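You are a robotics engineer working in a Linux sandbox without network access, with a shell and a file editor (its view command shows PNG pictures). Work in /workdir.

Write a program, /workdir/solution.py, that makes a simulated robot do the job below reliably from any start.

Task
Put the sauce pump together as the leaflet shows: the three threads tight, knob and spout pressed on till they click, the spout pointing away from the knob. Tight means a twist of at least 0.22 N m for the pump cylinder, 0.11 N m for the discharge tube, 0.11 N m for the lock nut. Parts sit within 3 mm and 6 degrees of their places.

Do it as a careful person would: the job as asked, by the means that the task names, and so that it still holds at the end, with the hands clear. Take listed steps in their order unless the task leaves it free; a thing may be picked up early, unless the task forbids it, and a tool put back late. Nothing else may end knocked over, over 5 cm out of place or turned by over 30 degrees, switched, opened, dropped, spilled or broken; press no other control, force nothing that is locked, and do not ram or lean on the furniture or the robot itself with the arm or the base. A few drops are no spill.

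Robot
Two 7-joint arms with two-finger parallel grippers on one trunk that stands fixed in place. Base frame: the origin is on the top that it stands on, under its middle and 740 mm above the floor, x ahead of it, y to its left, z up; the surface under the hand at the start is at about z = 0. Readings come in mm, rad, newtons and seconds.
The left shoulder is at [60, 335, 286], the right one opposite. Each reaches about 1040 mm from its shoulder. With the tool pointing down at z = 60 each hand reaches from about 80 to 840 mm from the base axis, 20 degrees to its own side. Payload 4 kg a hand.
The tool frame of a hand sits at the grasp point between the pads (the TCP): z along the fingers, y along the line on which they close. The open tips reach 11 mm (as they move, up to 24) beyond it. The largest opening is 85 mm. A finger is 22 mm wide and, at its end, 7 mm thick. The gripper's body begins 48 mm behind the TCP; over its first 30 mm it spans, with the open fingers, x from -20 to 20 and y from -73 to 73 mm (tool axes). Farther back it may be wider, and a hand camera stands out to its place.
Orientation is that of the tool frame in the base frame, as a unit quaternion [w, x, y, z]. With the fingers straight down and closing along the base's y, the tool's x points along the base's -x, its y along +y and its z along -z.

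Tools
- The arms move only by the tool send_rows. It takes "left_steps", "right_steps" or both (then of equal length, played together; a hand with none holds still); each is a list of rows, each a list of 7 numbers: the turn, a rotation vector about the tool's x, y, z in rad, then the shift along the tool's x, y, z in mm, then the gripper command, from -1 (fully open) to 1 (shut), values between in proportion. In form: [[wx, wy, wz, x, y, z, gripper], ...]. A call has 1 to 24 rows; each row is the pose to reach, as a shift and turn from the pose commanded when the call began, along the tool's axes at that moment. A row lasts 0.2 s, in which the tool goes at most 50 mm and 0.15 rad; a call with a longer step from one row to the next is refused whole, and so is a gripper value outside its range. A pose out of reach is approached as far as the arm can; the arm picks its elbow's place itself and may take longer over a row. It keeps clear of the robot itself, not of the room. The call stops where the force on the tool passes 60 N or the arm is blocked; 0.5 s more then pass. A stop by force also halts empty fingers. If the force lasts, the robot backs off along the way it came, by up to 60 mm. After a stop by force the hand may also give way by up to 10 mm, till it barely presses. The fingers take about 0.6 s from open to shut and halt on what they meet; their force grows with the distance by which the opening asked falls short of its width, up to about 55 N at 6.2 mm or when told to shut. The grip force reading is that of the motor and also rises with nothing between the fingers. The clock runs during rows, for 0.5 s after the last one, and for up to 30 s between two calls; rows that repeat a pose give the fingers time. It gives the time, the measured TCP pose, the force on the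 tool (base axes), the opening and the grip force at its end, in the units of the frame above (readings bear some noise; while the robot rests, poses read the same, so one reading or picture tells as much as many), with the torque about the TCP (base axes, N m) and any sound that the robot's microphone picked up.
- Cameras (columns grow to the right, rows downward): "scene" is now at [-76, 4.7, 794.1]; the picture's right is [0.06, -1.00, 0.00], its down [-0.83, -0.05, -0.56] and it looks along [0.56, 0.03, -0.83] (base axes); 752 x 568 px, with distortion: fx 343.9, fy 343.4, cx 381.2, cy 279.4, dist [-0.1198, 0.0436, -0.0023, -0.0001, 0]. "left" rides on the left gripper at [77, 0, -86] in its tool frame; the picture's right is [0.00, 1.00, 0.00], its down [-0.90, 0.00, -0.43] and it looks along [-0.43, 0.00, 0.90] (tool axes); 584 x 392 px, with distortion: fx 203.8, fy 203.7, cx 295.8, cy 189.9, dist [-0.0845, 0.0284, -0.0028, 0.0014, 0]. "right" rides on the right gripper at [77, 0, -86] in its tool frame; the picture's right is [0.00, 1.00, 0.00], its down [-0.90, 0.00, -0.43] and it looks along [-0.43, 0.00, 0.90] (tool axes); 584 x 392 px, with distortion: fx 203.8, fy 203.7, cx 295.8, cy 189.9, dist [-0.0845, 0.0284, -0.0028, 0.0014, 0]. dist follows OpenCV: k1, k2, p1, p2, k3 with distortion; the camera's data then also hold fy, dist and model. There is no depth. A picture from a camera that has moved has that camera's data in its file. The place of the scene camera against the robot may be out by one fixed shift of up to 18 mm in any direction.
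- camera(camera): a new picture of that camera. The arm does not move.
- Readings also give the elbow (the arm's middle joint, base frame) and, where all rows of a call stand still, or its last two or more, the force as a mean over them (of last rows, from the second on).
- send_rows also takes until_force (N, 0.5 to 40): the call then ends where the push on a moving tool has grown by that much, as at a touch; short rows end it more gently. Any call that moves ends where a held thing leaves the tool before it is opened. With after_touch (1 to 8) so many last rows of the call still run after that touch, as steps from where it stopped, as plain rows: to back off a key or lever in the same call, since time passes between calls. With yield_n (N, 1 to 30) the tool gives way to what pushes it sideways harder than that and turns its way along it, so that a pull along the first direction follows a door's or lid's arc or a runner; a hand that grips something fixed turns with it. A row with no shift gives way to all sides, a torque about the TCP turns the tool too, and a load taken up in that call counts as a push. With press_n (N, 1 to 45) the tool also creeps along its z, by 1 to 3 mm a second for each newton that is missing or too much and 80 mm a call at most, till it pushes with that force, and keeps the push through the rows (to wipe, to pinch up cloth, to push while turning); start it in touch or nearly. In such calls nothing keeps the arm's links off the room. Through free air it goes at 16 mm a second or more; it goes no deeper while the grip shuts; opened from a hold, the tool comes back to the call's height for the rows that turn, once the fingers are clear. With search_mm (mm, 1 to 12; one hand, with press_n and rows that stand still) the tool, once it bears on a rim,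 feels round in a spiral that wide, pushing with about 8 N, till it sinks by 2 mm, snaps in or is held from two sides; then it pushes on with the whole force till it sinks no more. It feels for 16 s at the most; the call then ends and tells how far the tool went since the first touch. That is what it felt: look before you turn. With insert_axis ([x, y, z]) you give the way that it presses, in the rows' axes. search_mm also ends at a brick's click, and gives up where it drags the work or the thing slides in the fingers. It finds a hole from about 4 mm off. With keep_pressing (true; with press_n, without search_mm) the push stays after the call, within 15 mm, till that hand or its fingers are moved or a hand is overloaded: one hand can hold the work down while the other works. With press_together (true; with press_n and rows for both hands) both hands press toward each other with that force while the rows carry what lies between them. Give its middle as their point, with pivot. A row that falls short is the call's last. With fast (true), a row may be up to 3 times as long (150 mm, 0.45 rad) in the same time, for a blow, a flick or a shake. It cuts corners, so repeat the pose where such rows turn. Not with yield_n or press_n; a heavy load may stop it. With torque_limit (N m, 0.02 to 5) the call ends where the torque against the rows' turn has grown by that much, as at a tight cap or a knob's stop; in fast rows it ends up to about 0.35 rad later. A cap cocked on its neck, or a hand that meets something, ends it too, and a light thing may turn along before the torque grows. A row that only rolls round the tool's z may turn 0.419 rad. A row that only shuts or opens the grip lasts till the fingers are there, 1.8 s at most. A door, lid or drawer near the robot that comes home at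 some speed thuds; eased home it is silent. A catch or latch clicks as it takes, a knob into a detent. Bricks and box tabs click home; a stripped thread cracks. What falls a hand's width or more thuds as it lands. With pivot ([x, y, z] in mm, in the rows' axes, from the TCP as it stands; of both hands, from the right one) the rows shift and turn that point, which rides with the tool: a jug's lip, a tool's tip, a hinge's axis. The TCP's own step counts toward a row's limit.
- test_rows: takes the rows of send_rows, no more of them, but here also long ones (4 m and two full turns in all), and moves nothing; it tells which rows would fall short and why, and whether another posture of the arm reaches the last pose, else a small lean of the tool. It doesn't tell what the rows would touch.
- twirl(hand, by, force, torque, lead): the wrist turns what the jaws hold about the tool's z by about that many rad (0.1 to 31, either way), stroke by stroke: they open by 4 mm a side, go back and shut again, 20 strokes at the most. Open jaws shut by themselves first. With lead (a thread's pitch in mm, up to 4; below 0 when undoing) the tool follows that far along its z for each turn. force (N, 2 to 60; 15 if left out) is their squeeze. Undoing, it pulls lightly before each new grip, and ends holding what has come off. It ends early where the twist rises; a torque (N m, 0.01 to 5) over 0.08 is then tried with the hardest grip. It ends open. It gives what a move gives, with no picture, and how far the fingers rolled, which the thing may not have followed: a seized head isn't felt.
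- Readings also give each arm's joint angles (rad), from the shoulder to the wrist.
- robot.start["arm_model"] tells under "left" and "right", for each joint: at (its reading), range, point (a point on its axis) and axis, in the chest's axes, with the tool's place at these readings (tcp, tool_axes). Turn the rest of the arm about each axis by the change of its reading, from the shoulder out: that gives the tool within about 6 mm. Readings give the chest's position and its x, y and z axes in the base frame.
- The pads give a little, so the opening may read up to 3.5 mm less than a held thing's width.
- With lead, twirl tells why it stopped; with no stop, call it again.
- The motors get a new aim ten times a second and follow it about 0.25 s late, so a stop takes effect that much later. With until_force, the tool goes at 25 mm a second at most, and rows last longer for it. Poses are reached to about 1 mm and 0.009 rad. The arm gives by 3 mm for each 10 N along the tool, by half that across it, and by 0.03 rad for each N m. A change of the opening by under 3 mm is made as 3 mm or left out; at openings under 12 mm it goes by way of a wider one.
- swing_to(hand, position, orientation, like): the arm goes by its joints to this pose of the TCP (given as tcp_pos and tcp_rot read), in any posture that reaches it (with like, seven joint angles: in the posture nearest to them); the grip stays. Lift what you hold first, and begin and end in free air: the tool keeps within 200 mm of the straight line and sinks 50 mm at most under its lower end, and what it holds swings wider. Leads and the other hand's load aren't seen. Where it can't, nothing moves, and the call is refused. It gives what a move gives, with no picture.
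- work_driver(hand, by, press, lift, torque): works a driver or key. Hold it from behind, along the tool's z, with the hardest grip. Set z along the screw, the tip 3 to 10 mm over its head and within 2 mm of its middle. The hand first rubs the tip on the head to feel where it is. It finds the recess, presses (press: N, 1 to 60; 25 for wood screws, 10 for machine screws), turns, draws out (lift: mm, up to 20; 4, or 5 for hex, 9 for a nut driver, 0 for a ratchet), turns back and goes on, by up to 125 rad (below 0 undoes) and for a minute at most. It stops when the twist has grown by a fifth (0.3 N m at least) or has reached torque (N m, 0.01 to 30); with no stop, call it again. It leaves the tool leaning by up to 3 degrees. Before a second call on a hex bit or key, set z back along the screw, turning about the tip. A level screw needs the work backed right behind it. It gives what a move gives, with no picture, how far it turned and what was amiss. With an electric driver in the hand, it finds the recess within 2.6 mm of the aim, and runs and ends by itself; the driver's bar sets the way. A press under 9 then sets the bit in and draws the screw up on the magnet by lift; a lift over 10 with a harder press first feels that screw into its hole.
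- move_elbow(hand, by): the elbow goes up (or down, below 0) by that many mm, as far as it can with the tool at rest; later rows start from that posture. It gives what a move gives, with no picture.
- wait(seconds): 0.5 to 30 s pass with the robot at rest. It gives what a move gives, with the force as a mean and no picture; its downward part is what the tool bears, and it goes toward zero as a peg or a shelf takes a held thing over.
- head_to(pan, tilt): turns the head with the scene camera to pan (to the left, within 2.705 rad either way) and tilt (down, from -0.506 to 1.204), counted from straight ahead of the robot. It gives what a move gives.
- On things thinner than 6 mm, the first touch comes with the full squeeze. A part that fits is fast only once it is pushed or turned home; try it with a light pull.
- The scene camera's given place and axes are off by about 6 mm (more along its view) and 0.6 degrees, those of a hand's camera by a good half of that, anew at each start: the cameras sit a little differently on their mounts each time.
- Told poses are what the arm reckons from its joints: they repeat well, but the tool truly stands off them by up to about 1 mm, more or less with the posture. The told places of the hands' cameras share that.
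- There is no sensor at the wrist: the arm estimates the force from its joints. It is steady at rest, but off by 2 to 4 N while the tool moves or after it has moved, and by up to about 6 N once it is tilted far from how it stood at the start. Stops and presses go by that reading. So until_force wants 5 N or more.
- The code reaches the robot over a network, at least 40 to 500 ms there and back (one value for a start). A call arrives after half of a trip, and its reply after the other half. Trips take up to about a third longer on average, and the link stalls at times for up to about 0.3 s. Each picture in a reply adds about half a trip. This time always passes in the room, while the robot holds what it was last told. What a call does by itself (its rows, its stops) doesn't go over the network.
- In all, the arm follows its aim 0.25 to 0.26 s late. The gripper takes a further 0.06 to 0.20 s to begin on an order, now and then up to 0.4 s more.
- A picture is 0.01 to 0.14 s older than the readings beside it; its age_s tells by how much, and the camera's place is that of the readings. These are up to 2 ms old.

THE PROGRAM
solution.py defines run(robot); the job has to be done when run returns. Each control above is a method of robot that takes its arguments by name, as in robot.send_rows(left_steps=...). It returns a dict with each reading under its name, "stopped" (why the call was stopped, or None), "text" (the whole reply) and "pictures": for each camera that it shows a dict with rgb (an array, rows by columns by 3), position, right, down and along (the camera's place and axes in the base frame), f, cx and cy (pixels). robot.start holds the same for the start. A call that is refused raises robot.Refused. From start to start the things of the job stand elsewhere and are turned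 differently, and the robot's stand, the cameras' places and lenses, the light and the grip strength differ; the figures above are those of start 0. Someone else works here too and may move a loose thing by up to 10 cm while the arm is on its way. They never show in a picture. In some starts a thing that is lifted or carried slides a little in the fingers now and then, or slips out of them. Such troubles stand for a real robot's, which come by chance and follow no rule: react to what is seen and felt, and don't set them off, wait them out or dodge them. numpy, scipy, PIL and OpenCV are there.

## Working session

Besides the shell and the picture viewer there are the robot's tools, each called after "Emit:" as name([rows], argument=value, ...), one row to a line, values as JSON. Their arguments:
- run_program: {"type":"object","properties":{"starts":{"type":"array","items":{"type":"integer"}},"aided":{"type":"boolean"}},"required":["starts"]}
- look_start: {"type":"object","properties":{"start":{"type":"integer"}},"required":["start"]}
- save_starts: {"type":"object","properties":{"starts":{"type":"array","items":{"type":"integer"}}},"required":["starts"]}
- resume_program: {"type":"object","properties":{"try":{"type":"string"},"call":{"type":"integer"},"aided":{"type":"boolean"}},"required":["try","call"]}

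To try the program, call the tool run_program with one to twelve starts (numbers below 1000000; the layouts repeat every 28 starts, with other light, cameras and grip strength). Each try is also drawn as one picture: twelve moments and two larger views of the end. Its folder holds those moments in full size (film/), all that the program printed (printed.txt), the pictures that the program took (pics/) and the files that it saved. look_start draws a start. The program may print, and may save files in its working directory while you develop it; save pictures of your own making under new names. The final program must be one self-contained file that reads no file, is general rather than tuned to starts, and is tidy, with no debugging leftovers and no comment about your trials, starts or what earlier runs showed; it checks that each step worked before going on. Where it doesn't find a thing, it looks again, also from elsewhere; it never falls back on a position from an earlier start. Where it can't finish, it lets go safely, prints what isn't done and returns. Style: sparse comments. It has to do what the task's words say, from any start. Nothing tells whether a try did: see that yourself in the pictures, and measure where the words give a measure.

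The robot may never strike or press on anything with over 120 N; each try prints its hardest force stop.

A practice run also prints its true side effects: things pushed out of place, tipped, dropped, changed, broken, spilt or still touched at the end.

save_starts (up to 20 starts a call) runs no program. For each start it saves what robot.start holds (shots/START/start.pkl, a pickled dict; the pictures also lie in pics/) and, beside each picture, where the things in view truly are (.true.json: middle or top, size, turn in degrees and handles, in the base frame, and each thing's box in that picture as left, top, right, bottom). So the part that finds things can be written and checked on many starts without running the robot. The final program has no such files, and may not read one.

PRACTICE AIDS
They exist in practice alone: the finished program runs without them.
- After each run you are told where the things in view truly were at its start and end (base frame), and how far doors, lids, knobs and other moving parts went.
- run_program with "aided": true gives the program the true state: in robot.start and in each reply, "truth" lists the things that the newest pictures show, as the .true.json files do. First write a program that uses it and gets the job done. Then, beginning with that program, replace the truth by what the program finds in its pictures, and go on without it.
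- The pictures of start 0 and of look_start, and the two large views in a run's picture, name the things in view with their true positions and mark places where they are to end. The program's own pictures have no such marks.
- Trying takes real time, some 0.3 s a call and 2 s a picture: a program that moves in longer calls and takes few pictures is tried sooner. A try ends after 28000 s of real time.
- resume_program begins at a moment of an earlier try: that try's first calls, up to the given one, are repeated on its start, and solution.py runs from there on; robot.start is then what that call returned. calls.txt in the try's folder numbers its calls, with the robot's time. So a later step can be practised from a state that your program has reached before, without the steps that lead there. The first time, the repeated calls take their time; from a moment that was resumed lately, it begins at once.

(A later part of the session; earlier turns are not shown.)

```bash
cd /workdir && cat src/i_bench.py && cat src/d_arm.py
```

```text
TABLE = Solid(pose((500, 0, -50)), (2000, 2000, 50))
POSTS = [Solid(pose((60, y, 150)), (60, 190)) for y in (-335, 335)] + [Solid(pose((-60, 0, 400)), (70, 50, 450))]
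TOOL_DOWN = axes_from(-UP, -EX)
PARKING = {"left": pose((300, 450, 350), TOOL_DOWN), "right": pose((420, -520, 380), TOOL_DOWN)}
SURVEY = {"right": [(-330, 60, 305, 0.0), (-340, -80, 305, -0.8), (-200, -100, 305, -1.6), (-130, 70, 305, -0.8)],
          "left": [(60, 40, 400, 3.1), (230, 70, 305, 3.1), (230, -120, 305, 2.3), (30, -150, 305, 1.6),
                   (40, 70, 305, 1.6), (-130, 0, 305, 2.3)]}
ALIKE = 0.55


class Bench:
    """The robot, and what it knows of the things before it."""

    def __init__(self, robot):
        self.robot, self.state, self.heard = robot, robot.start, []
        self.arms = {name: Arm(self, name) for name in HANDS}
        self.parts = {part.name: part for part in kit()}
        self.body = self.parts["body"]
        self.body.seat = np.eye(4)
        self.board, self.last, self.fixtures, self.mistaken, self.failures, self.moved = None, None, [], [], {}, {}

    def surfaces(self):
        return [TABLE, BOARD.solids[0].moved(self.board)]

    def things(self, *without):
        return self.fixtures + [solid for part in self.parts.values() if part.T is not None and part not in without
                                for solid in part.solids()]

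    def solids(self, *without):
        return self.surfaces() + self.things(*without)

    def loose(self):
        held = [arm.part for arm in self.arms.values()]
        return [part for part in self.parts.values() if part.seat is None and part not in held]

    def make_way(self, arm, solids=None):
        """Parks the other arm."""
        for other in self.arms.values():
            if other is not arm and gap(other.T, PARKING[other.name])[0] > 30:
                other.travel(PARKING[other.name], solids or self.solids())

    def unknown_room(self):
        """Where things may be, as long as they haven't been seen."""
        return [TABLE, *POSTS, Solid(self.board @ pose((0, -40, 90)), (420, 200, 85)),
                Solid(self.board @ pose((0, 330, 135)), (380, 115, 135))]

    def view_from_above(self, arm, place, roll, solids):
        """A picture from a place over the board, or from as near to it as the arm gets."""
        eye, down = apply(self.board, place), rot(UP * roll) @ -self.board[:3, 1]
        inward = unit((arm.kin.points[1] - eye) * (1, 1, 0))
        poses = np.array([arm.camera_pose(eye + back * inward, eye + back * inward - UP + 0.2 * d, d)
                          for back in range(0, 181, 30) for d in (rot(UP * turn) @ down for turn in (0, 0.8, -0.8))])
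        costs = arm.effort(poses, solids) + 0.2 * np.arange(len(poses))
        costs[clearance(carried(arm.body(), poses), solids) < 8] = np.inf
        for k in [k for k in np.argsort(costs) if np.isfinite(costs[k])][:3]:
            try:
                arm.travel(poses[k], solids)
                return [arm.picture()]
            except Trouble:
                continue
        return []

    def survey(self, solids, aside=0.0):
        views = []
        for name, places in SURVEY.items():
            arm = self.arms[name]
            self.make_way(arm, solids)
            arm.grip(FULLY_OPEN)
            for u, v, z, roll in places:
                views += self.view_from_above(arm, (u + aside, v + aside, z), roll, solids)
        return views

    def scene(self):
        return View(self.robot.camera(camera="scene")["pictures"]["scene"])

    def get_bearings(self):
        """Finds the board, the leaflet and the parts, and learns how the cameras sit on the hands."""
        for arm in self.arms.values():
            arm.move(shifted(arm.T, UP * max(1.0, 360 - arm.T[2, 3])))
        for arm in self.arms.values():
            arm.travel(PARKING[arm.name], [Solid(pose((500, 0, 0)), (2000, 2000, 280))])
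        overview = self.scene()
        self.board = find_board(overview)
        for tilt in (1.15, 0.8):
            if self.board is None:
                self.robot.head_to(pan=0.0, tilt=tilt)
                overview = self.scene()
                self.board = find_board(overview)
        if self.board is None:
            raise Trouble("the board is not to be seen")
        views = self.survey(self.unknown_room())
        homed = [part for part in self.parts.values() if part.home is not None]
        scenery = sum((part.shape.moved(part.home) for part in homed), BOARD + BODY)
        turned = self.board @ pose((*2 * BOARD_MIDDLE, 0), rot(UP * np.pi))
        self.board, _ = max((fit(scenery, T, views, freedom((16, 16, 0), (0, 0, 0.02))) for T in (self.board, turned)),
                            key=lambda f: f[1])
        self.board, support = adjust(scenery, self.board, views, 8.0)
        if support < 0.3:
            raise Trouble("the board does not look as it should")
        leaflet, support = find_leaflet(overview, self.board, views)
        stand = LEAFLET.solids + [Solid(pose((0, 40, 80)), (170, 55, 80))]
        self.body.T = self.board
        self.fixtures = POSTS + [
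            Solid(self.board @ pose((u, v, top / 2)), (radius, top / 2)) for u, v, radius, top in PEGS] + (
            [s.moved(leaflet, 0.5) for s in stand] if support > 0.2 else self.unknown_room()[-1:])
        for part in homed:
            T, likeness = settle_on(part, self.board @ part.home, views, POSTS, 1.0, self.board)
            part.T = T if likeness > ALIKE else None
        self.search(views, (-540, -290), (480, 250))
        for arm in reversed(self.arms.values()):
            self.make_way(arm)
            views += self.study(arm, self.over_body(arm), self.board[:3, 3] + 30 * UP)
        self.board, _ = adjust(scenery, self.board, views, 3.0, self.things(self.body, *homed)[len(self.fixtures):])
        self.body.T = self.board

    def over_body(self, arm):
        poses = np.array([self.board @ pose(UP * z, rot(UP * turn) @ TOOL_DOWN)
                          for z in (100, 150, 220) for turn in np.arange(0, 6.2, np.pi / 4)])
        costs = arm.effort(poses, self.solids()) + poses[:, 2, 3] / 50
        costs[clearance(carried(arm.body(), poses), self.solids()) < 15] = np.inf
        return poses[np.argmin(costs)]

    def search(self, views, low, high):
        """Looks for all missing parts within a rectangle on the board's axes. Gives the finds that stayed doubtful."""
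        missing = [part for part in self.loose() if part.T is None]
        known, doubts = self.things(), []
        maps = Search(views, self.board, known, low, high)
        finds = [(*settle_on(part, T, views, known, 3.5, self.board), part) for part in missing for T in maps.proposals(part, 4)]
        for *found, part in sorted(finds, key=lambda f: -f[1]):
            centre = apply(found[0], part.middle)
            if part.T is not None or found[1] < 0.24 or any(p is part and norm(c - centre) < 8 for p, c in self.mistaken):
                continue
            if found[1] < 0.6 and part.size < 25 and not self.occupied(part, found[0]):
                found = try_rests(part, found, views, known, self.board)
            T, likeness = polish(part, found, views, known, 8, self.board) if found[1] < 0.9 else found
            if not self.occupied(part, T):
                if likeness > ALIKE:
                    part.T = T
                elif not any(p is part and norm(c - centre) < 40 for p, c in doubts):
                    doubts.append((part, centre))
        return doubts

    def occupied(self, part, T):
        points = apply(T, thinned(skin([Solid(s.T, 0.5 * s.half) for s in part.shape.solids]), 60))
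        inside = [solid.distance(points) < 1 for solid in self.things(part)]
        return np.any(inside, axis=0).mean() > 0.15

    def search_around(self, views, point, reach=150):
        middle = apply(inverse(self.board), point)[:2]
        self.search(views, middle - reach, middle + reach)

    def look_around(self, point, height):
        arm = min(self.arms.values(), key=lambda a: norm(a.kin.points[1] - point))
        self.make_way(arm)
        arm.grip(FULLY_OPEN)
        u, v, _ = apply(inverse(self.board), point)
        views = [view for du, dv in ((-70, 0), (70, 0), (0, -70))
                 for view in self.view_from_above(arm, (u + du, min(v, 90) + dv, height), SURVEY[arm.name][1][3], self.solids())]
        self.search_around(views, point, 0.8 * height)

    def locate(self, part, near=None):
        """Makes sure that the part's place is known, looking again, closer and from elsewhere if need be."""
        if part.T is None and near is not None:
            self.look_around(near, 310)
        for aside in (0.0, -50.0):
            if part.T is None:
                views = self.survey(self.solids(), aside)
                self.recheck(views)
                doubts = self.search(views, (-620, -330), (560, 330))
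                self.mistaken = []
                for centre in [c for p, c in doubts if p is part][:2]:
                    if part.T is None:
                        self.look_around(centre, 210 + 0.6 * max(p.height for p in self.loose() if p.T is None))
        if part.T is None:
            raise Missing(f"the {part.name} is not to be found")

    def recheck(self, views, *without):
        """Forgets the places of loose parts that are plainly no longer there. Gives those places."""
        gone = []
        for part in self.loose():
            if part.T is not None and part not in without:
                others, points = self.things(part), apply(part.T, part.core)
                clear = [v for v in views if norm(v.eye - part.centre) < 380 and v.sees(points, others, 25).mean() > 0.8]
                if clear and settle_on(part, part.T, clear, others, 2.0, self.board)[1] < 0.4:
                    gone.append(part.centre)
                    part.T = None
        return gone

    def study(self, arm, T, point, onward=(), aside=0 * EX):
        """Two pictures of a point: one with the tool turned about it, and one from near T."""
        solids, views = self.solids(), []
        for turns, beyond in (((1.57, -1.57, 1.1, -1.1, 0.6, -0.6), ()), ((0.0,), onward)):
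            choices = [(turn, lift, share) for turn in turns for lift in (0, 25, 60, 110) for share in (1, 0)]
            poses = np.array([motion(np.r_[0, 0, lift, 0, 0, turn], point) @ T @ pose(aside * share)
                              for turn, lift, share in choices])
            costs = arm.effort(poses, solids) + [1.2 * abs(abs(turn) - 1.57) + lift / 50 - share for turn, lift, share in choices]
            room = clearance(carried(arm.body(), poses), solids)
            costs += np.where(room > min(8.0, room.max() - 1), 0, np.inf)
            eyes = (poses @ arm.mount)[:, :3, 3]
            costs += [3 * any(s.hides(point[None], eye, 0)[0] and s.distance(point) > 1 for s in solids) for eye in eyes]
            best = [k for k in np.argsort(costs) if np.isfinite(costs[k])]
            for k, insist in [(k, False) for k in best[:3]] + [(k, True) for k in best[:len(turns) == 1]]:
                try:
                    arm.travel(poses[k], solids, beyond, insist)
                except Trouble:
                    continue
                views.append(arm.picture())
                break
        return views
FULLY_OPEN = 85.0


class Trouble(Exception):
    """A step did not go as planned."""


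class Missing(Trouble):
    """A part could not be found."""


class Dropped(Exception):
    """The held part left the fingers."""


def steps_along(path, shift=45.0, turn=0.14):
    """Poses along a path, as few as the limits of a row allow. After a long leg the corner is repeated, lest it be cut."""
    steps, count = [], 0
    for a, b in zip(path, path[1:]):
        far, turned = gap(a, b)
        steps += [a] * (count > 1)
        count = int(np.ceil(max(far / shift, turned / turn, 1e-6)))
        steps += [blend(a, b, (k + 1) / count) for k in range(count)]
    return steps


class Arm:
    def __init__(self, rig, name):
        start = rig.robot.start
        self.rig, self.robot, self.name = rig, rig.robot, name
        self.kin = Kinematics(start["arm_model"][name], pose(start["chest position"], np.array(start["chest axes"]).T))
        self.aim = self.T
        self.opening = FULLY_OPEN
        self.part, self.held, self.gripped, self.touched, self.trail = None, None, FULLY_OPEN, False, []
        self.mount = inverse(self.T) @ told_place(start["pictures"][name])
        self.correction = np.eye(4)

    def reading(self, key):
        return np.array(self.rig.state[f"{self.name}_{key}"], float)

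    @property
    def T(self):
        return pose(self.reading("tcp_pos"), Rotation.from_quat(np.roll(self.reading("tcp_rot"), -1)).as_matrix())

    @property
    def q(self):
        return self.reading("joint angles")

    @property
    def width(self):
        return float(self.reading("grip_width"))

    @property
    def force(self):
        return self.reading("wrist_force")

    def command(self, tool, **arguments):
        reply = self.rig.state = getattr(self.robot, tool)(**arguments)
        self.rig.heard += sounds(reply)
        return reply

    def send(self, goals, **options):
        """Plays the goals as rows; tells why it stopped, if it did."""
        grip = float(np.clip(1 - self.opening / 42.6, -1, 1))
        for first in range(0, len(goals), 24):
            steps = inverse(self.aim) @ np.array(goals[first:first + 24])
            rows = [[*map(float, rotvec(s[:3, :3])), *map(float, s[:3, 3]), grip] for s in steps]
            stopped = self.command("send_rows", **{f"{self.name}_steps": rows}, **options)["stopped"]
            last = self.aim @ steps[-1]
            self.aim = self.T if stopped or "press_n" in options else pose(last[:3, 3], axes_from(last[:3, 2], last[:3, 0]))
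            if stopped and self.part and "left the tool" in stopped:
                raise Dropped(f"the {self.part.name} slipped from the fingers")
            if stopped:
                return stopped
        return None

    def move(self, *goals, shift=45.0, turn=0.14, **options):
        return self.send(steps_along([self.aim, *goals], shift, turn), **options)

    def grip(self, opening, rows=1):
        self.opening = opening
        return self.send([self.aim] * rows)

    def aimed_at(self, goal):
        """The pose to command so that the tool, lagging as it does now, comes to the goal."""
        return goal @ inverse(self.T) @ self.aim

    def settle(self, goal, within=0.35, tries=3):
        for _ in range(tries):
            far, turned = gap(self.T, goal)
            if far < within and turned < 0.006:
                break
            self.move(self.aimed_at(blend(self.T, goal, 0.85)))

    def links(self, q):
        _, points, _ = self.kin.forward(q)
        shares = np.linspace(0, 1, 6)[:, None]
        centres = np.concatenate([points[:, None, a] + shares * (points[:, None, b] - points[:, None, a])
                                  for a, b in ((2, 3), (3, 5))], 1)
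        return np.concatenate([centres, np.full(centres.shape[:2] + (1,), 60.0)], 2)

    def body(self):
        """The hand and what it holds, as spheres."""
        load = apply(self.held, self.part.skin) if self.part else np.zeros((0, 3))
        return np.vstack([hand_spheres(max(self.opening, self.width)), np.pad(load, ((0, 0), (0, 1)), constant_values=2.0)])

    def effort(self, goals, solids):
        """How awkward each goal is for the arm; infinite where it is out of reach."""
        costs = np.full(len(goals), np.inf)
        for flipped, (q, reached) in enumerate(self.kin.postures(goals) if len(goals) else ()):
            margin = np.maximum(self.kin.margin(q), 0.01)
            bend = np.abs(q[:, 5]) + 1e-3
            fine = reached & (margin > 0.12) & (bend > 0.3) & (clearance(self.links(q), solids) > 15)
            cost = 2.0 * flipped + 0.12 * np.abs(q - self.q).max(axis=1) + 0.25 / margin + 0.25 / bend**2
            costs = np.minimum(costs, np.where(fine, cost, np.inf))
        return costs

    def track(self, path, q=None):
        """The joint angles that the controller will take along the path, and whether each pose is within reach."""
        q, taken = self.q if q is None else q, []
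        for goal in path:
            q, reached = self.kin.solve(goal[None], q, 3)
            taken.append((q[0], reached[0]))
        return map(np.array, zip(*taken))

    def can_follow(self, path, solids):
        """Whether the arm gets along the path, clear of its joints' ends, of a straight wrist and of the solids."""
        q, reached = self.track(path)
        return (reached.all() and self.kin.margin(q).min() > min(0.08, self.kin.margin(self.q) - 0.01)
                and np.abs(q[:, 5]).min() > min(0.22, abs(self.q[5]) - 0.05)
                and clearance(self.links(q), solids).min() > min(8.0, clearance(self.links(self.q[None]), solids)[0] - 2))

    def raised(self, T, height):
        """The pose lifted to a height, drawn in where the arm would be too short or the wrist too bent."""
        if height <= T[2, 3]:
            return T
        inward = unit((self.kin.points[1] - T[:3, 3]) * (1, 1, 0))
        poses = np.array([shifted(T, UP * (height - T[2, 3]) + back * inward) for back in range(0, 301, 20)])
        q = self.kin.seeds(poses)
        return poses[np.argmax((q[:, 3] > 0.6) & (np.abs(q[:, 5]) < 1.82))]

    def ways_up(self, T, height):
        """Ways from a pose up to a height: straight, or first back along the tool or aside."""
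        yield [T, self.raised(T, height)]
        for out in [T @ pose((0, 0, -70))] + [shifted(T, 40 * heading(a) + 10 * UP) for a in np.arange(6) * np.pi / 3]:
            yield [T, out, self.raised(out, height)]

    def arrivals(self, way):
        """Postures at the way's end from which the arm can go back along it to a good posture at its start."""
        ends = [self.track(steps_along(way, 30.0, 0.12), q[0]) for q, reached in self.kin.postures(way[0][None]) if reached[0]]
        return [q[-1] for q, reached in ends if reached.all()]

    def routes(self, goal, clear):
        yield [self.T, goal]
        floor = min(self.T[2, 3], goal[2, 3])
        for height in [floor + 40] + [h for h in (130, 190, 250, 320, 400) if h > floor + 60]:
            up, down = (next(filter(clear, self.ways_up(T, height)), None) for T in (self.T, goal))
            if up and down:
                yield up + down[::-1]
                here = self.kin.solve(up[-1][None], self.q)[0][0]
                for there in self.arrivals(down):
                    yield [*up, *self.kin.forward(np.linspace(here, there, 14)[1:-1])[0], *down[::-1]]

    def route(self, goal, solids, onward, margin):
        body, ends = self.body(), np.array([self.T, goal])
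        room = clearance(carried(body, ends), solids)

        def clear(way):
            path = np.array(steps_along(way, 12.0, 0.07))
            to_end = np.linalg.norm(path[:, None, :3, 3] - ends[:, :3, 3], axis=2)
            return (clearance(carried(body, path), solids) >= np.minimum(margin, (room - 1.5 + 0.1 * to_end).min(axis=1))).all()

        return next((way for way in self.routes(goal, clear)
                     if clear(way) and self.can_follow(steps_along(way + list(onward), 30.0, 0.12), solids)), None)

    def lift_elbow(self, tolerated):
        best, reached = self.kin.solve(self.T[None], self.q, 40, 0.5)
        rise = self.kin.forward(best)[1][0, 3, 2] - self.reading("elbow")[2]
        if reached[0] and rise > tolerated:
            self.command("move_elbow", hand=self.name, by=float(rise))
            self.aim = self.T

    def swing(self, goal, solids, branch):
        """Changes posture high above the work."""
        for height in (380, 450):
            a, b = self.raised(self.T, height), self.raised(goal, height)
            way, postures = self.route(a, solids, (), 10.0), self.arrivals([goal, b])[branch:]
            if way and postures:
                self.move(*way[1:])
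                turn = np.roll(Rotation.from_matrix(b[:3, :3]).as_quat(), 1)
                try:
                    self.command("swing_to", hand=self.name, position=b[:3, 3].tolist(), orientation=turn.tolist(),
                                 like=postures[0].tolist())
                except self.robot.Refused:
                    continue
                self.aim = self.T
                return

    def back_out(self, solids):
        """Returns to a high pose that the arm has passed before."""
        for T in [T for T in reversed(self.trail) if T[2, 3] > self.T[2, 3] + 30][:6]:
            way = self.route(T, solids, (), 6.0)
            if way:
                self.move(*way[1:])
                return

    def travel(self, goal, solids, onward=(), insist=True):
        """Goes to the goal clear of the solids, in a posture from which the onward poses can be reached too."""
        self.lift_elbow(45.0)
        remedies = [lambda: self.lift_elbow(4.0), lambda: self.swing(goal, solids, 0), lambda: self.back_out(solids),
                    lambda: self.swing(goal, solids, 1)]
        for remedy in remedies * insist + [None]:
            way = self.route(goal, solids, onward, 14.0) or self.route(goal, solids, onward, 3.0)
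            if way:
                self.aim, self.trail = self.T, (self.trail + way[:-1])[-30:]
                stopped = self.move(*way[1:])
                far, turned = gap(self.T, goal)
                if not stopped and far < 6 and turned < 0.05:
                    return
            if remedy:
                remedy()
        raise Trouble(f"the {self.name} arm found no way to {goal[:3, 3].round()}")

    def camera_pose(self, eye, towards, down):
        """The tool pose that puts the camera at `eye`, looking at a point."""
        along = unit(towards - eye)
        return pose(eye, axes_from(along, np.cross(down, along))) @ inverse(self.mount)

    def picture(self):
        return View(self.robot.camera(camera=self.name)["pictures"][self.name], self)


def told_place(picture):
    return pose(picture["position"], axes_from(picture["along"], picture["right"]))


def sounds(reply):
    return [line for line in reply["text"].splitlines() if re.search(r"sound|heard|click|thud|crack", line)]
```

```bash
cd /workdir && cat exp/dev.py exp/x1.py && cat mock.py && cat mk.py lg.sh
```

```text
import pickle,time,os,glob,json,traceback,functools,sys
np.set_printoptions(suppress=True,precision=2,linewidth=200)
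LOG=open('log.txt','a',buffering=1)
CALLS=[0]; THUMBS=[]; BENCH=[None]
_p=print
def log(*a): _p(f"[{BENCH[0].state['clock']:.0f}s c{CALLS[0]}]",*a,file=LOG)
class Spy:
    def __init__(s,r): s.r=r; s.start=r.start; s.Refused=r.Refused
    def __getattr__(s,n):
        f=getattr(s.r,n)
        def g(**k):
            CALLS[0]+=1
            try: r=f(**k)
            except s.Refused as e: log('REFUSED',n,e); raise
            if n!='camera':
                extra=[l for l in r['text'].splitlines() if not re.match(r'(clock|left_|right_|chest|head|left joints|right joints)',l) and l.strip()]
                extra=[l for l in extra if 'as was asked' not in l and 'amount asked' not in l]
                if extra or n not in('send_rows','move_elbow'): log('  >',n,{a:b for a,b in k.items() if 'steps' not in a and a not in('position','orientation','like')},' | '.join(extra).replace('the commanded pose','').replace(' is now the measured one','')[:300].split('now lies')[0])
            return r
        return g
def thumb(view,items,c,text,half=45,solids=()):
    x,y=np.clip(np.int32(view.project(np.array(c,float))),0,[583,391]); x0,y0=x-half,y-half; sc=240/(2*half)
    im=cv2.copyMakeBorder(view.rgb[...,::-1],300,300,300,300,0)[y0+300:y0+300+2*half,x0+300:x0+300+2*half]
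    im=cv2.resize(im,(240,240),interpolation=cv2.INTER_CUBIC)
    for k,(shape,T) in enumerate(items):
        p,_,_=shape.edges(apply(inverse(T),view.eye)); p=apply(T,p)
        for uv in view.project(p[view.sees(p,solids)]) if len(p) else ():
            cv2.circle(im,tuple(np.int32(((uv-(x0,y0)+.5)*sc-.5)*8)),7,((0,255,0),(255,0,255),(255,255,0))[k%3],-1,cv2.LINE_AA,3)
    text=f'{len(THUMBS)} {text}'
    cv2.putText(im,text,(2,13),0,.45,(0,0,0),3); cv2.putText(im,text,(2,13),0,.45,(255,255,255),1)
    os.makedirs('th',exist_ok=True); cv2.imwrite(f'th/{len(THUMBS):03d}.jpg',im); THUMBS.append(text); return len(THUMBS)-1
def half_for(view,part,T): return int(np.clip(1.15*part.size*204/norm(view.eye-apply(T,part.middle))+12,35,150))
def inB(T,p=(0,0,0)): return apply(inverse(BENCH[0].board)@T,p).round(1)
def tilt(T): return round(float(np.degrees(np.arccos(np.clip(T[2,2],-1,1)))),1)
def after(cls,name):
    def deco(h):
        f=getattr(cls,name)
        @functools.wraps(f)
        def g(s,*a,**k):
            t=time.process_time()
            try: r=f(s,*a,**k)
            except (Trouble,Dropped) as e: log('  !',name,e); raise
            h(s,r,time.process_time()-t,*a,**k); return r
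        setattr(cls,name,g)
    return deco
@after(Bench,'search')
def _(s,r,t,views,*a): log(f'search {t:.1f}s',len(views),'views; missing',[p.name for p in s.loose() if p.T is None])
@after(Bench,'get_bearings')
def _(s,r,t):
    log(f'bearings {t:.1f}s',s.board[:3,3],[(a.correction[:3,3]) for a in s.arms.values()])
    log('  ',' | '.join(f'{p.name} {inB(p.T,p.middle).round().astype(int)} t{tilt(p.T):.0f}' for p in s.parts.values() if p.T is not None))
@after(Bench,'recheck')
def _(s,r,t,*a):
    if r: log('GONE',[apply(inverse(s.board),c).round() for c in r],[p.name for p in s.loose() if p.T is None])
@after(Handler,'next_move')
def _(s,r,t,part,seat):
    (arm,way,T,end),final=r; G=T@way[0]; E=end@way[0]
    log(f'plan {part.name} {t:.1f}s',arm.name,'final' if final else f'to {inB(end)} t{tilt(end)}','w',way[1],'pitch',round(180-tilt(way[0])),'tool tilt',round(180-tilt(G)),'->',round(180-tilt(E)),'from',inB(T,part.middle),'t',tilt(T))
@after(Handler,'examine')
def _(s,r,t,part,views):
    k=[thumb(v,[(part.shape,part.T)],part.centre,part.name,half_for(v,part,part.T)) for v in views]
    log(f'examine {part.name} {t:.1f}s',r,inB(part.T,part.middle),'t',tilt(part.T),'like %.2f'%settle_on(part,part.T,views,s.things(part),1.,s.board)[1],'th',k)
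@after(Handler,'take')
def _(s,r,t,arm,part,way):
    if r: log('taken',part.name,'width %.1f/%.1f now %.1f'%(arm.gripped,way[1],arm.width),'grip',s.state[arm.name+'_gripper_force'])
_mh=Handler.measure_held
def mh(s,arm,views,*a):
    h=arm.held; r=_mh(s,arm,views,*a); p=arm.part; v=views[-1].in_hand()
    k=thumb(v,[(p.shape,arm.held)],apply(arm.held,p.middle),'held '+p.name,half_for(v,p,arm.held))
    log('held',p.name,'%.2f'%r,'d',apply(arm.held,p.middle)-apply(h,p.middle),np.degrees(rotvec(arm.held[:3,:3]@h[:3,:3].T)).round(1),'end',arm.held[:3,3],'th',k); return r
Handler.measure_held=mh
import types
_m=sys.modules['solmod']=types.ModuleType('solmod')
for _c in (Arm,Part,Ball,Seal,Plate,Spout,Solid,Shape,Kinematics,View): _c.__module__='solmod'; setattr(_m,_c.__name__,_c)
def save(s,tag):
    d={k:v for k,v in s.__dict__.items() if k!='robot'}; r=s.robot; d['state']={k:v for k,v in s.state.items() if k!='pictures'}
    for a in s.arms.values(): a.robot=a.rig=None
    pickle.dump((d,CALLS[0],s.state['clock']),open(f'ck_{CALLS[0]}.pkl','wb'))
    for a in s.arms.values(): a.robot,a.rig=r,s
    log('=== checkpoint',tag)
VIEWS=[]
_pic=Arm.picture
def pic(arm):
    v=_pic(arm); os.makedirs('vw',exist_ok=True); d={k:x for k,x in v.__dict__.items() if k not in('arm','rgb')}; d['png']=cv2.imencode('.png',v.rgb)[1]; d['hand']=arm.name
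    pickle.dump(d,open(f'vw/{CALLS[0]}.pkl','wb')); return v
Arm.picture=pic
def begin(robot,cls):
    r=Spy(robot)
    if 'arm_model' in robot.start and robot.start['clock']==0:
        s=BENCH[0]=cls(r); return s,True
    st=os.getcwd().split('start')[-1]; C=[]
    for f in sorted(glob.glob(f'/workdir/runs/*_start{st}/ck_*.pkl'))[::-1][:60]:
        try: d,c,clock=pickle.load(open(f,'rb'))
        except Exception: continue
        C.append((abs(clock-robot.start['clock'])+sum(norm(np.subtract(d['state'][h+'_tcp_pos'],robot.start[h+'_tcp_pos'])) for h in HANDS),f))
    d,c,clock=pickle.load(open(min(C)[1],'rb')); print('checkpoint',min(C))
    s=BENCH[0]=cls.__new__(cls); s.__dict__.update(d); s.robot=r; s.state=robot.start; CALLS[0]=c
    for a in s.arms.values(): a.robot,a.rig=r,s; a.touched=False; a.kin.low[3]=0.2
    if isinstance(getattr(s,'last',None),str): s.last=s.arms[s.last]
    for p in kit():
        q=s.parts[p.name]; q.__class__=p.__class__; q.__dict__.update({k:v for k,v in p.__dict__.items() if k not in('T','seat')})
    return s,False
def truth(s,cam,*names):
    T=s.robot.camera(camera=cam).get('truth') or []
    return [(t['name'][-8:],apply(inverse(s.board),t['centre']).round(1).tolist(),t['yaw'],t['tilt'],t['foot_top_z']) for t in T if t['name'] in names]
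TW=[]
_send=Arm.send
def send(arm,goals,**o):
    r=_send(arm,goals,**o)
    if 'press_n' in o and len(goals)==1: TW.append(round(float(arm.reading('torque')[2]),2))
    elif 'press_n' in o: log('   stroke',len(goals),'z %.1f'%arm.T[2,3],'F',arm.force.round(),'M %.2f'%arm.reading('torque')[2],'w',arm.width,'STOP' if r else '')
    return r
Arm.send=send
TN={'white ball':'large valve ball','blue ball':'small valve ball','seal':'cylinder seal','cylinder':'pump cylinder','first collar':'gauging collar','second collar':'gauging collar','spring':'return spring','washer':'spring washer','knob':'pump knob','spout':'pump spout'}
AIDED=[False]
def tr(s,arm,*parts): return truth(s,arm.name,*[TN.get(n,n) for n in parts]) if AIDED[0] else ''
def st(s,arm,tag='',*more):
    log(tag,'tcp',inB(arm.T),'yaw %.1f t%.1f'%(np.degrees(np.arctan2(arm.T[1,0],arm.T[0,0])),180-tilt(arm.T)),'F',arm.force,'w',arm.width,*more)
@after(Assembler,'sight_pump')
def _(s,r,t,V):
    shape=s.pump(); top=apply(s.body.T,(0,0,max(q.seat[2,3]+q.height for q in s.mounted())*.7)); s.V=V
    log(f'pump {t:.1f}s sup {s.support:.2f} moved {r:.1f}',inB(s.body.T)[:2],np.degrees(rotvec((inverse(s.board)@s.body.T)[:3,:3]))[2].round(1),[thumb(v,[(shape,s.body.T)],top,'pump',90) for v in V])
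@after(Assembler,'sight_mouth')
def _(s,r,t,V,u,mouth):
    v=V[-1]; near=s.pump().around(np.array([u,0,mouth]),30.); log('mouth off (tool)',v.tool[:3,:3].T@r,[thumb(v,[(near,shifted(s.body.T,r))],apply(s.body.T,(u,0,mouth)),'mouth',40)])
@after(Assembler,'probe')
def _(s,r,t,arm,entry,depth):
    x=''
    if AIDED[0]:
        L=s.robot.camera(camera=arm.name).get('truth') or []; T={t['name']:t for t in L}; p=arm.part; n=TN.get(p.name,p.name)
        me=min([t for t in L if t['name']==n],key=lambda t:norm(np.array(t['centre'])-arm.T[:3,3]),default=None); end=apply(inverse(s.body.T),(arm.T@arm.held)[:3,3])
        tg='discharge tube' if p.name in('lock nut','spout') else 'plunger' if end[2]>112 and p.name!='plunger' else 'pump cylinder' if p.name=='plunger' else 'pump body'
        if me and tg in T:
            c=np.array(T[tg]['centre'],float)
            if tg=='pump body': c+=heading(np.radians(T[tg]['yaw']))*(BIG_PORT if end[0]<0 else SMALL_PORT)
            if p.name=='bridge plate': c+=s.body.T[:3,0]*24
            if p.name=='spout': c+=s.body.T[:3,0]*28.3
            lev=axes_from(UP,np.cross(entry[:3,1],UP)); e=lev.T@(np.array(me['centre'])-c); x=f"ERR {e[0]:.1f} {e[1]:.1f} tilt {me['tilt']} z {me['foot_top_z']} tgtilt {T[tg]['tilt']}"
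    log(f'   probe {arm.part.name} sunk {r:.1f}/{depth:.1f} end',apply(inverse(s.body.T),(arm.T@arm.held)[:3,3]).round(1),'F',arm.force.round(),x)
@after(Assembler,'holds_fast')
def _(s,r,t,arm): log('   fast',r)
@after(Assembler,'push')
def _(s,r,t,arm,lowest,limit): log('   push',*PU,'lowest %.1f'%lowest,'w',arm.width,'CLICK' if s.clicked() else 'no click',tr(s,arm,'knob','spout','pump body')); PU.clear()
PU=[]
_mv=Arm.move
def mv(arm,*g,**o):
    r=_mv(arm,*g,**o)
    if o.get('shift')==1.0: PU.append('%.1f:%.0f'%(arm.T[2,3],arm.force[2]))
    return r
Arm.move=mv
@after(Assembler,'insert')
def _(s,r,t,arm,*a): pass
@after(Assembler,'tighten')
def _(s,r,t,arm,n,enough): log('   tighten',r,'need %.2f'%enough,*TW,tr(s,arm,arm.part.name,'pump body','bridge plate')); TW.clear()
_ins=Assembler.inspect
def ins(s,part):
    ok,D=_ins(s,part); T=part.T@D; like=s.likeness
    log(f'inspect {part.name} like {like:.2f} d',D[:3,3].round(1),'rot',np.degrees(rotvec(D[:3,:3])).round(1),[thumb(v,[(part.shape,T)],apply(T,part.middle),'is '+part.name,half_for(v,part,T)) for v in s.V],ok); return ok,D
Assembler.inspect=ins
@after(Assembler,'carry_out')
def _(s,r,t,name,*a):
    log(tr(s,s.last,name,'pump body',*(['bridge plate','plunger'] if name in('lock nut','guide bush','spout') else []))); s.V=None; save(s,name)
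_print=print
def print(*a,**k):
    _print(*a,**k)
    if not k and BENCH[0]: log('PRINT',*a)
def run(robot):
    s,fresh=begin(robot,Assembler); P=s.parts; AIDED[0]='truth' in s.robot.camera(camera='left')
    try:
        if fresh: s.get_bearings(); save(s,'bearings')
        for name,*step in s.steps():
            if P[name].seat is None: s.carry_out(name,*step)
        print('DONE')
    except Exception: log(traceback.format_exc()); print(traceback.format_exc()[-200:])
    if s.fixtures: s.stand_clear()
"""kinematic dry run of the whole job from a bearings checkpoint: planning, travel and clearances only"""
import sys,glob,time,pickle,traceback,re,types
import lib; from lib import *
sys.modules['solmod']=lib
np.set_printoptions(suppress=True,precision=1,linewidth=200)
OUT=[]; CUR=['']
def say(*a): OUT.append(' '.join(map(str,a)))
class Robot:
    class Refused(Exception): pass
    def __init__(r,s): r.s=s; r.st=dict(s.state); r.st['text']=''; r.block={h:0 for h in HANDS}; r.hits={}
    def put(r,h,q,T):
        r.st=st=dict(r.st); k=r.s.arms[h].kin
        st[h+'_joint angles']=q; st[h+'_tcp_pos']=T[:3,3].copy(); st[h+'_tcp_rot']=np.roll(Rotation.from_matrix(T[:3,:3]).as_quat(),1); st[h+'_elbow']=k.forward(q[None])[1][0,3]
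        st[h+'_wrist_force']=np.zeros(3); st[h+'_torque']=np.zeros(3); st['stopped']=None
    def watch(r,a,path,Q):
        s=r.s; fn=[f.name for f in traceback.extract_stack() if f.filename.endswith('lib.py') and f.name not in('send','move','command','grip','settle')][-1]
        near=[p for p in s.parts.values() if p.T is not None and p.name==CUR[0]]
        c=clearance(carried(hand_spheres(max(a.opening,r.block[a.name])),path),s.solids(*near)).min()
        cl=clearance(a.links(Q),s.solids()).min()
        cp=clearance(carried(np.pad(apply(a.held,a.part.skin),((0,0),(0,1))),path),s.fixtures+s.clutter()+(s.things()if fn=='travel' else [])).min() if a.part else 9
        for kind,v,lim in(('hand',c,0),('link',cl,0),('load',cp,-1.5)):
            if v<lim: key=(CUR[0],fn,kind); r.hits[key]=min(r.hits.get(key,0),round(v,1))
    def send_rows(r,**k):
        h='left' if 'left_steps' in k else 'right'; a=r.s.arms[h]; rows=k[h+'_steps']; q=a.q; prev=a.aim; path=[]; Q=[]; T=a.T; ok=[True]
        for row in rows:
            G=a.aim@pose(row[3:6],rot(row[:3]))
            for f in (0.5,1):
                g=blend(prev,G,f); qq,ok=a.kin.solve(g[None],q,4); q=qq[0]; T=g if ok[0] else a.kin.forward(qq)[0][0]; path.append(T); Q.append(q)
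            prev=G
        if not ok[0] and gap(T,G)[0]>4: r.hits[(CUR[0],[f.name for f in traceback.extract_stack() if f.filename.endswith('lib.py') and f.name not in('send','move','command','grip','settle')][-1],'short')]=round(gap(T,G)[0])
        r.watch(a,np.array(path),np.array(Q)); r.put(h,q,T); w=42.6*(1-rows[-1][6])
        r.st[h+'_grip_width']=max(w,r.block[h]); r.st['clock']+=0.2*len(rows)+0.9; return r.st
    def move_elbow(r,hand,by):
        a=r.s.arms[hand]; q,ok=a.kin.solve(a.T[None],a.q,40,0.5); r.put(hand,q[0],a.T); r.st['clock']+=2; return r.st
    def swing_to(r,hand,position,orientation,like):
        r.put(hand,np.array(like),pose(position,Rotation.from_quat(np.roll(orientation,-1)).as_matrix())); r.st['clock']+=8; say('   swing',CUR[0],hand); return r.st
def wrap(cls,name,f):
    old=getattr(cls,name); setattr(cls,name,lambda s,*a,**k:f(old,s,*a,**k))
Arm.picture=lambda a:types.SimpleNamespace()
def examine(s,part,views):
    part.T=s.levelled(part); return True
Handler.examine=examine
Handler.measure_held=lambda s,a,v:1
Handler.look_again=lambda s,p:None
Assembler.sight_pump=lambda s,v:0
Assembler.sight_mouth=lambda s,*a:np.zeros(3)
lib.fit=lambda shape,T,*a,**k:(T,0.7); lib.tint=lambda *a:1
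Assembler.holds_fast=lambda s,a:True
Assembler.tighten=lambda s,a,n,e:True
def probe(s,arm,entry,depth): arm.move(shifted(entry,2*UP),shifted(entry,-depth*UP)); return depth
Assembler.probe=probe
def push(s,arm,lowest,limit):
    arm.move(shifted(arm.aim,UP*(lowest+3-arm.aim[2,3])))
    if limit>40: s.heard.append('snap')
Assembler.push=push
def close_on(old,s,arm,part,way): s.robot.block[arm.name]=way[1]; return old(s,arm,part,way)
wrap(Handler,'close_on',close_on)
def let_go(old,s,arm): s.robot.block[arm.name]=0; return old(s,arm)
wrap(Handler,'let_go',let_go)
def study(old,s,arm,*a,**k):
    V=old(s,arm,*a,**k)
    if len(V)<2: say('   views',len(V),CUR[0],traceback.extract_stack()[-3].name)
    return V
wrap(Bench,'study',study)
PL=[]
def nm(old,s,part,seat):
    t=time.process_time(); r=old(s,part,seat); (arm,way,T,end),final=r; tl=lambda M:round(np.degrees(np.arccos(np.clip(M[2,2],-1,1))))
    PL.append(f"{arm.name[0]}{tl(T)}>{'F' if final else tl(end)}p{180-tl(way[0])}"+('!%.0fs'%(time.process_time()-t) if time.process_time()-t>8 else '')); return r
wrap(Handler,'next_move',nm)
lib.print=lambda *a:say('   PRINT',*a)
def load(st):
    f=[re.search(r'c(\d+)\] === checkpoint bearings',open(l).read()) and l for l in sorted(glob.glob(f'runs/*_start{st}/log.txt'))]; l=[x for x in f if x][-1]
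    c=re.search(r'c(\d+)\] === checkpoint bearings',open(l).read())[1]; d,_,_=pickle.load(open(l.replace('log.txt',f'ck_{c}.pkl'),'rb'))
    s=Assembler.__new__(Assembler); s.__dict__.update(d); s.robot=Robot(s)
    for a in s.arms.values(): a.rig=s; a.robot=s.robot; a.touched=False
    for p in kit(): s.parts[p.name].__dict__.update({k:v for k,v in p.__dict__.items() if k not in('T','seat')})
    return s
def snap(s,f):
    r=s.robot; pickle.dump(s,open(f,'wb'))
def go(st,tweak=None,only=None):
    s=pickle.load(open(f'mk/{st}_{only.split()[-1] if "collar" not in only and "ball" not in only else only.split()[0]}.pkl','rb')) if only else load(st)
    for p in kit(): s.parts[p.name].__dict__.update({k:v for k,v in p.__dict__.items() if k not in('T','seat')})
    for a in s.arms.values(): a.kin.low[3]=0.2
    OUT.clear(); t=time.process_time(); line=[]
    if tweak: tweak(s)
    def alarm(*a): raise TimeoutError
    import signal; signal.signal(signal.SIGALRM,alarm)
    for name,*step in s.steps():
        CUR[0]=name; PL.clear(); signal.alarm(70)
        if only:
            if name!=only: continue
        else: snap(s,f'mk/{st}_{name.split()[-1] if "collar" not in name and "ball" not in name else name.split()[0]}.pkl')
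        try: s.carry_out(name,*step)
        except (Trouble,TimeoutError) as e:
            say('   FAILED',name); p=s.parts[name]; p.seat=pose((step[1],0,step[2])); s.place_pump(s.body.T)
            for a in s.arms.values(): a.part=None
        if len(PL)>1 or '-v' in sys.argv: line.append(name.split()[-1]+' '+' '.join(PL))
    signal.alarm(0); CUR[0]='end'; s.stand_clear(); o=[]
    for x in OUT:
        if x not in o: o.append(x)
    return f"== {st}: sim {s.state['clock']:.0f}s cpu {time.process_time()-t:.0f}s | "+' | '.join(line)+''.join('\n'+x for x in o)+(f'\n   hits {s.robot.hits}'.replace('np.float64','') if s.robot.hits else '')
import mock,sys
from multiprocessing import Pool
for r in Pool(2).imap(mock.go,[int(a) for a in sys.argv[1:] if a[0]!='-']): print(r,flush=True)
#!/bin/bash
cat runs/*$1/log.txt | sed -E 's/\.0([],) ])/\1/g; s/ +/ /g; s/np.float64//g' | cut -c1-${2:-230}
```

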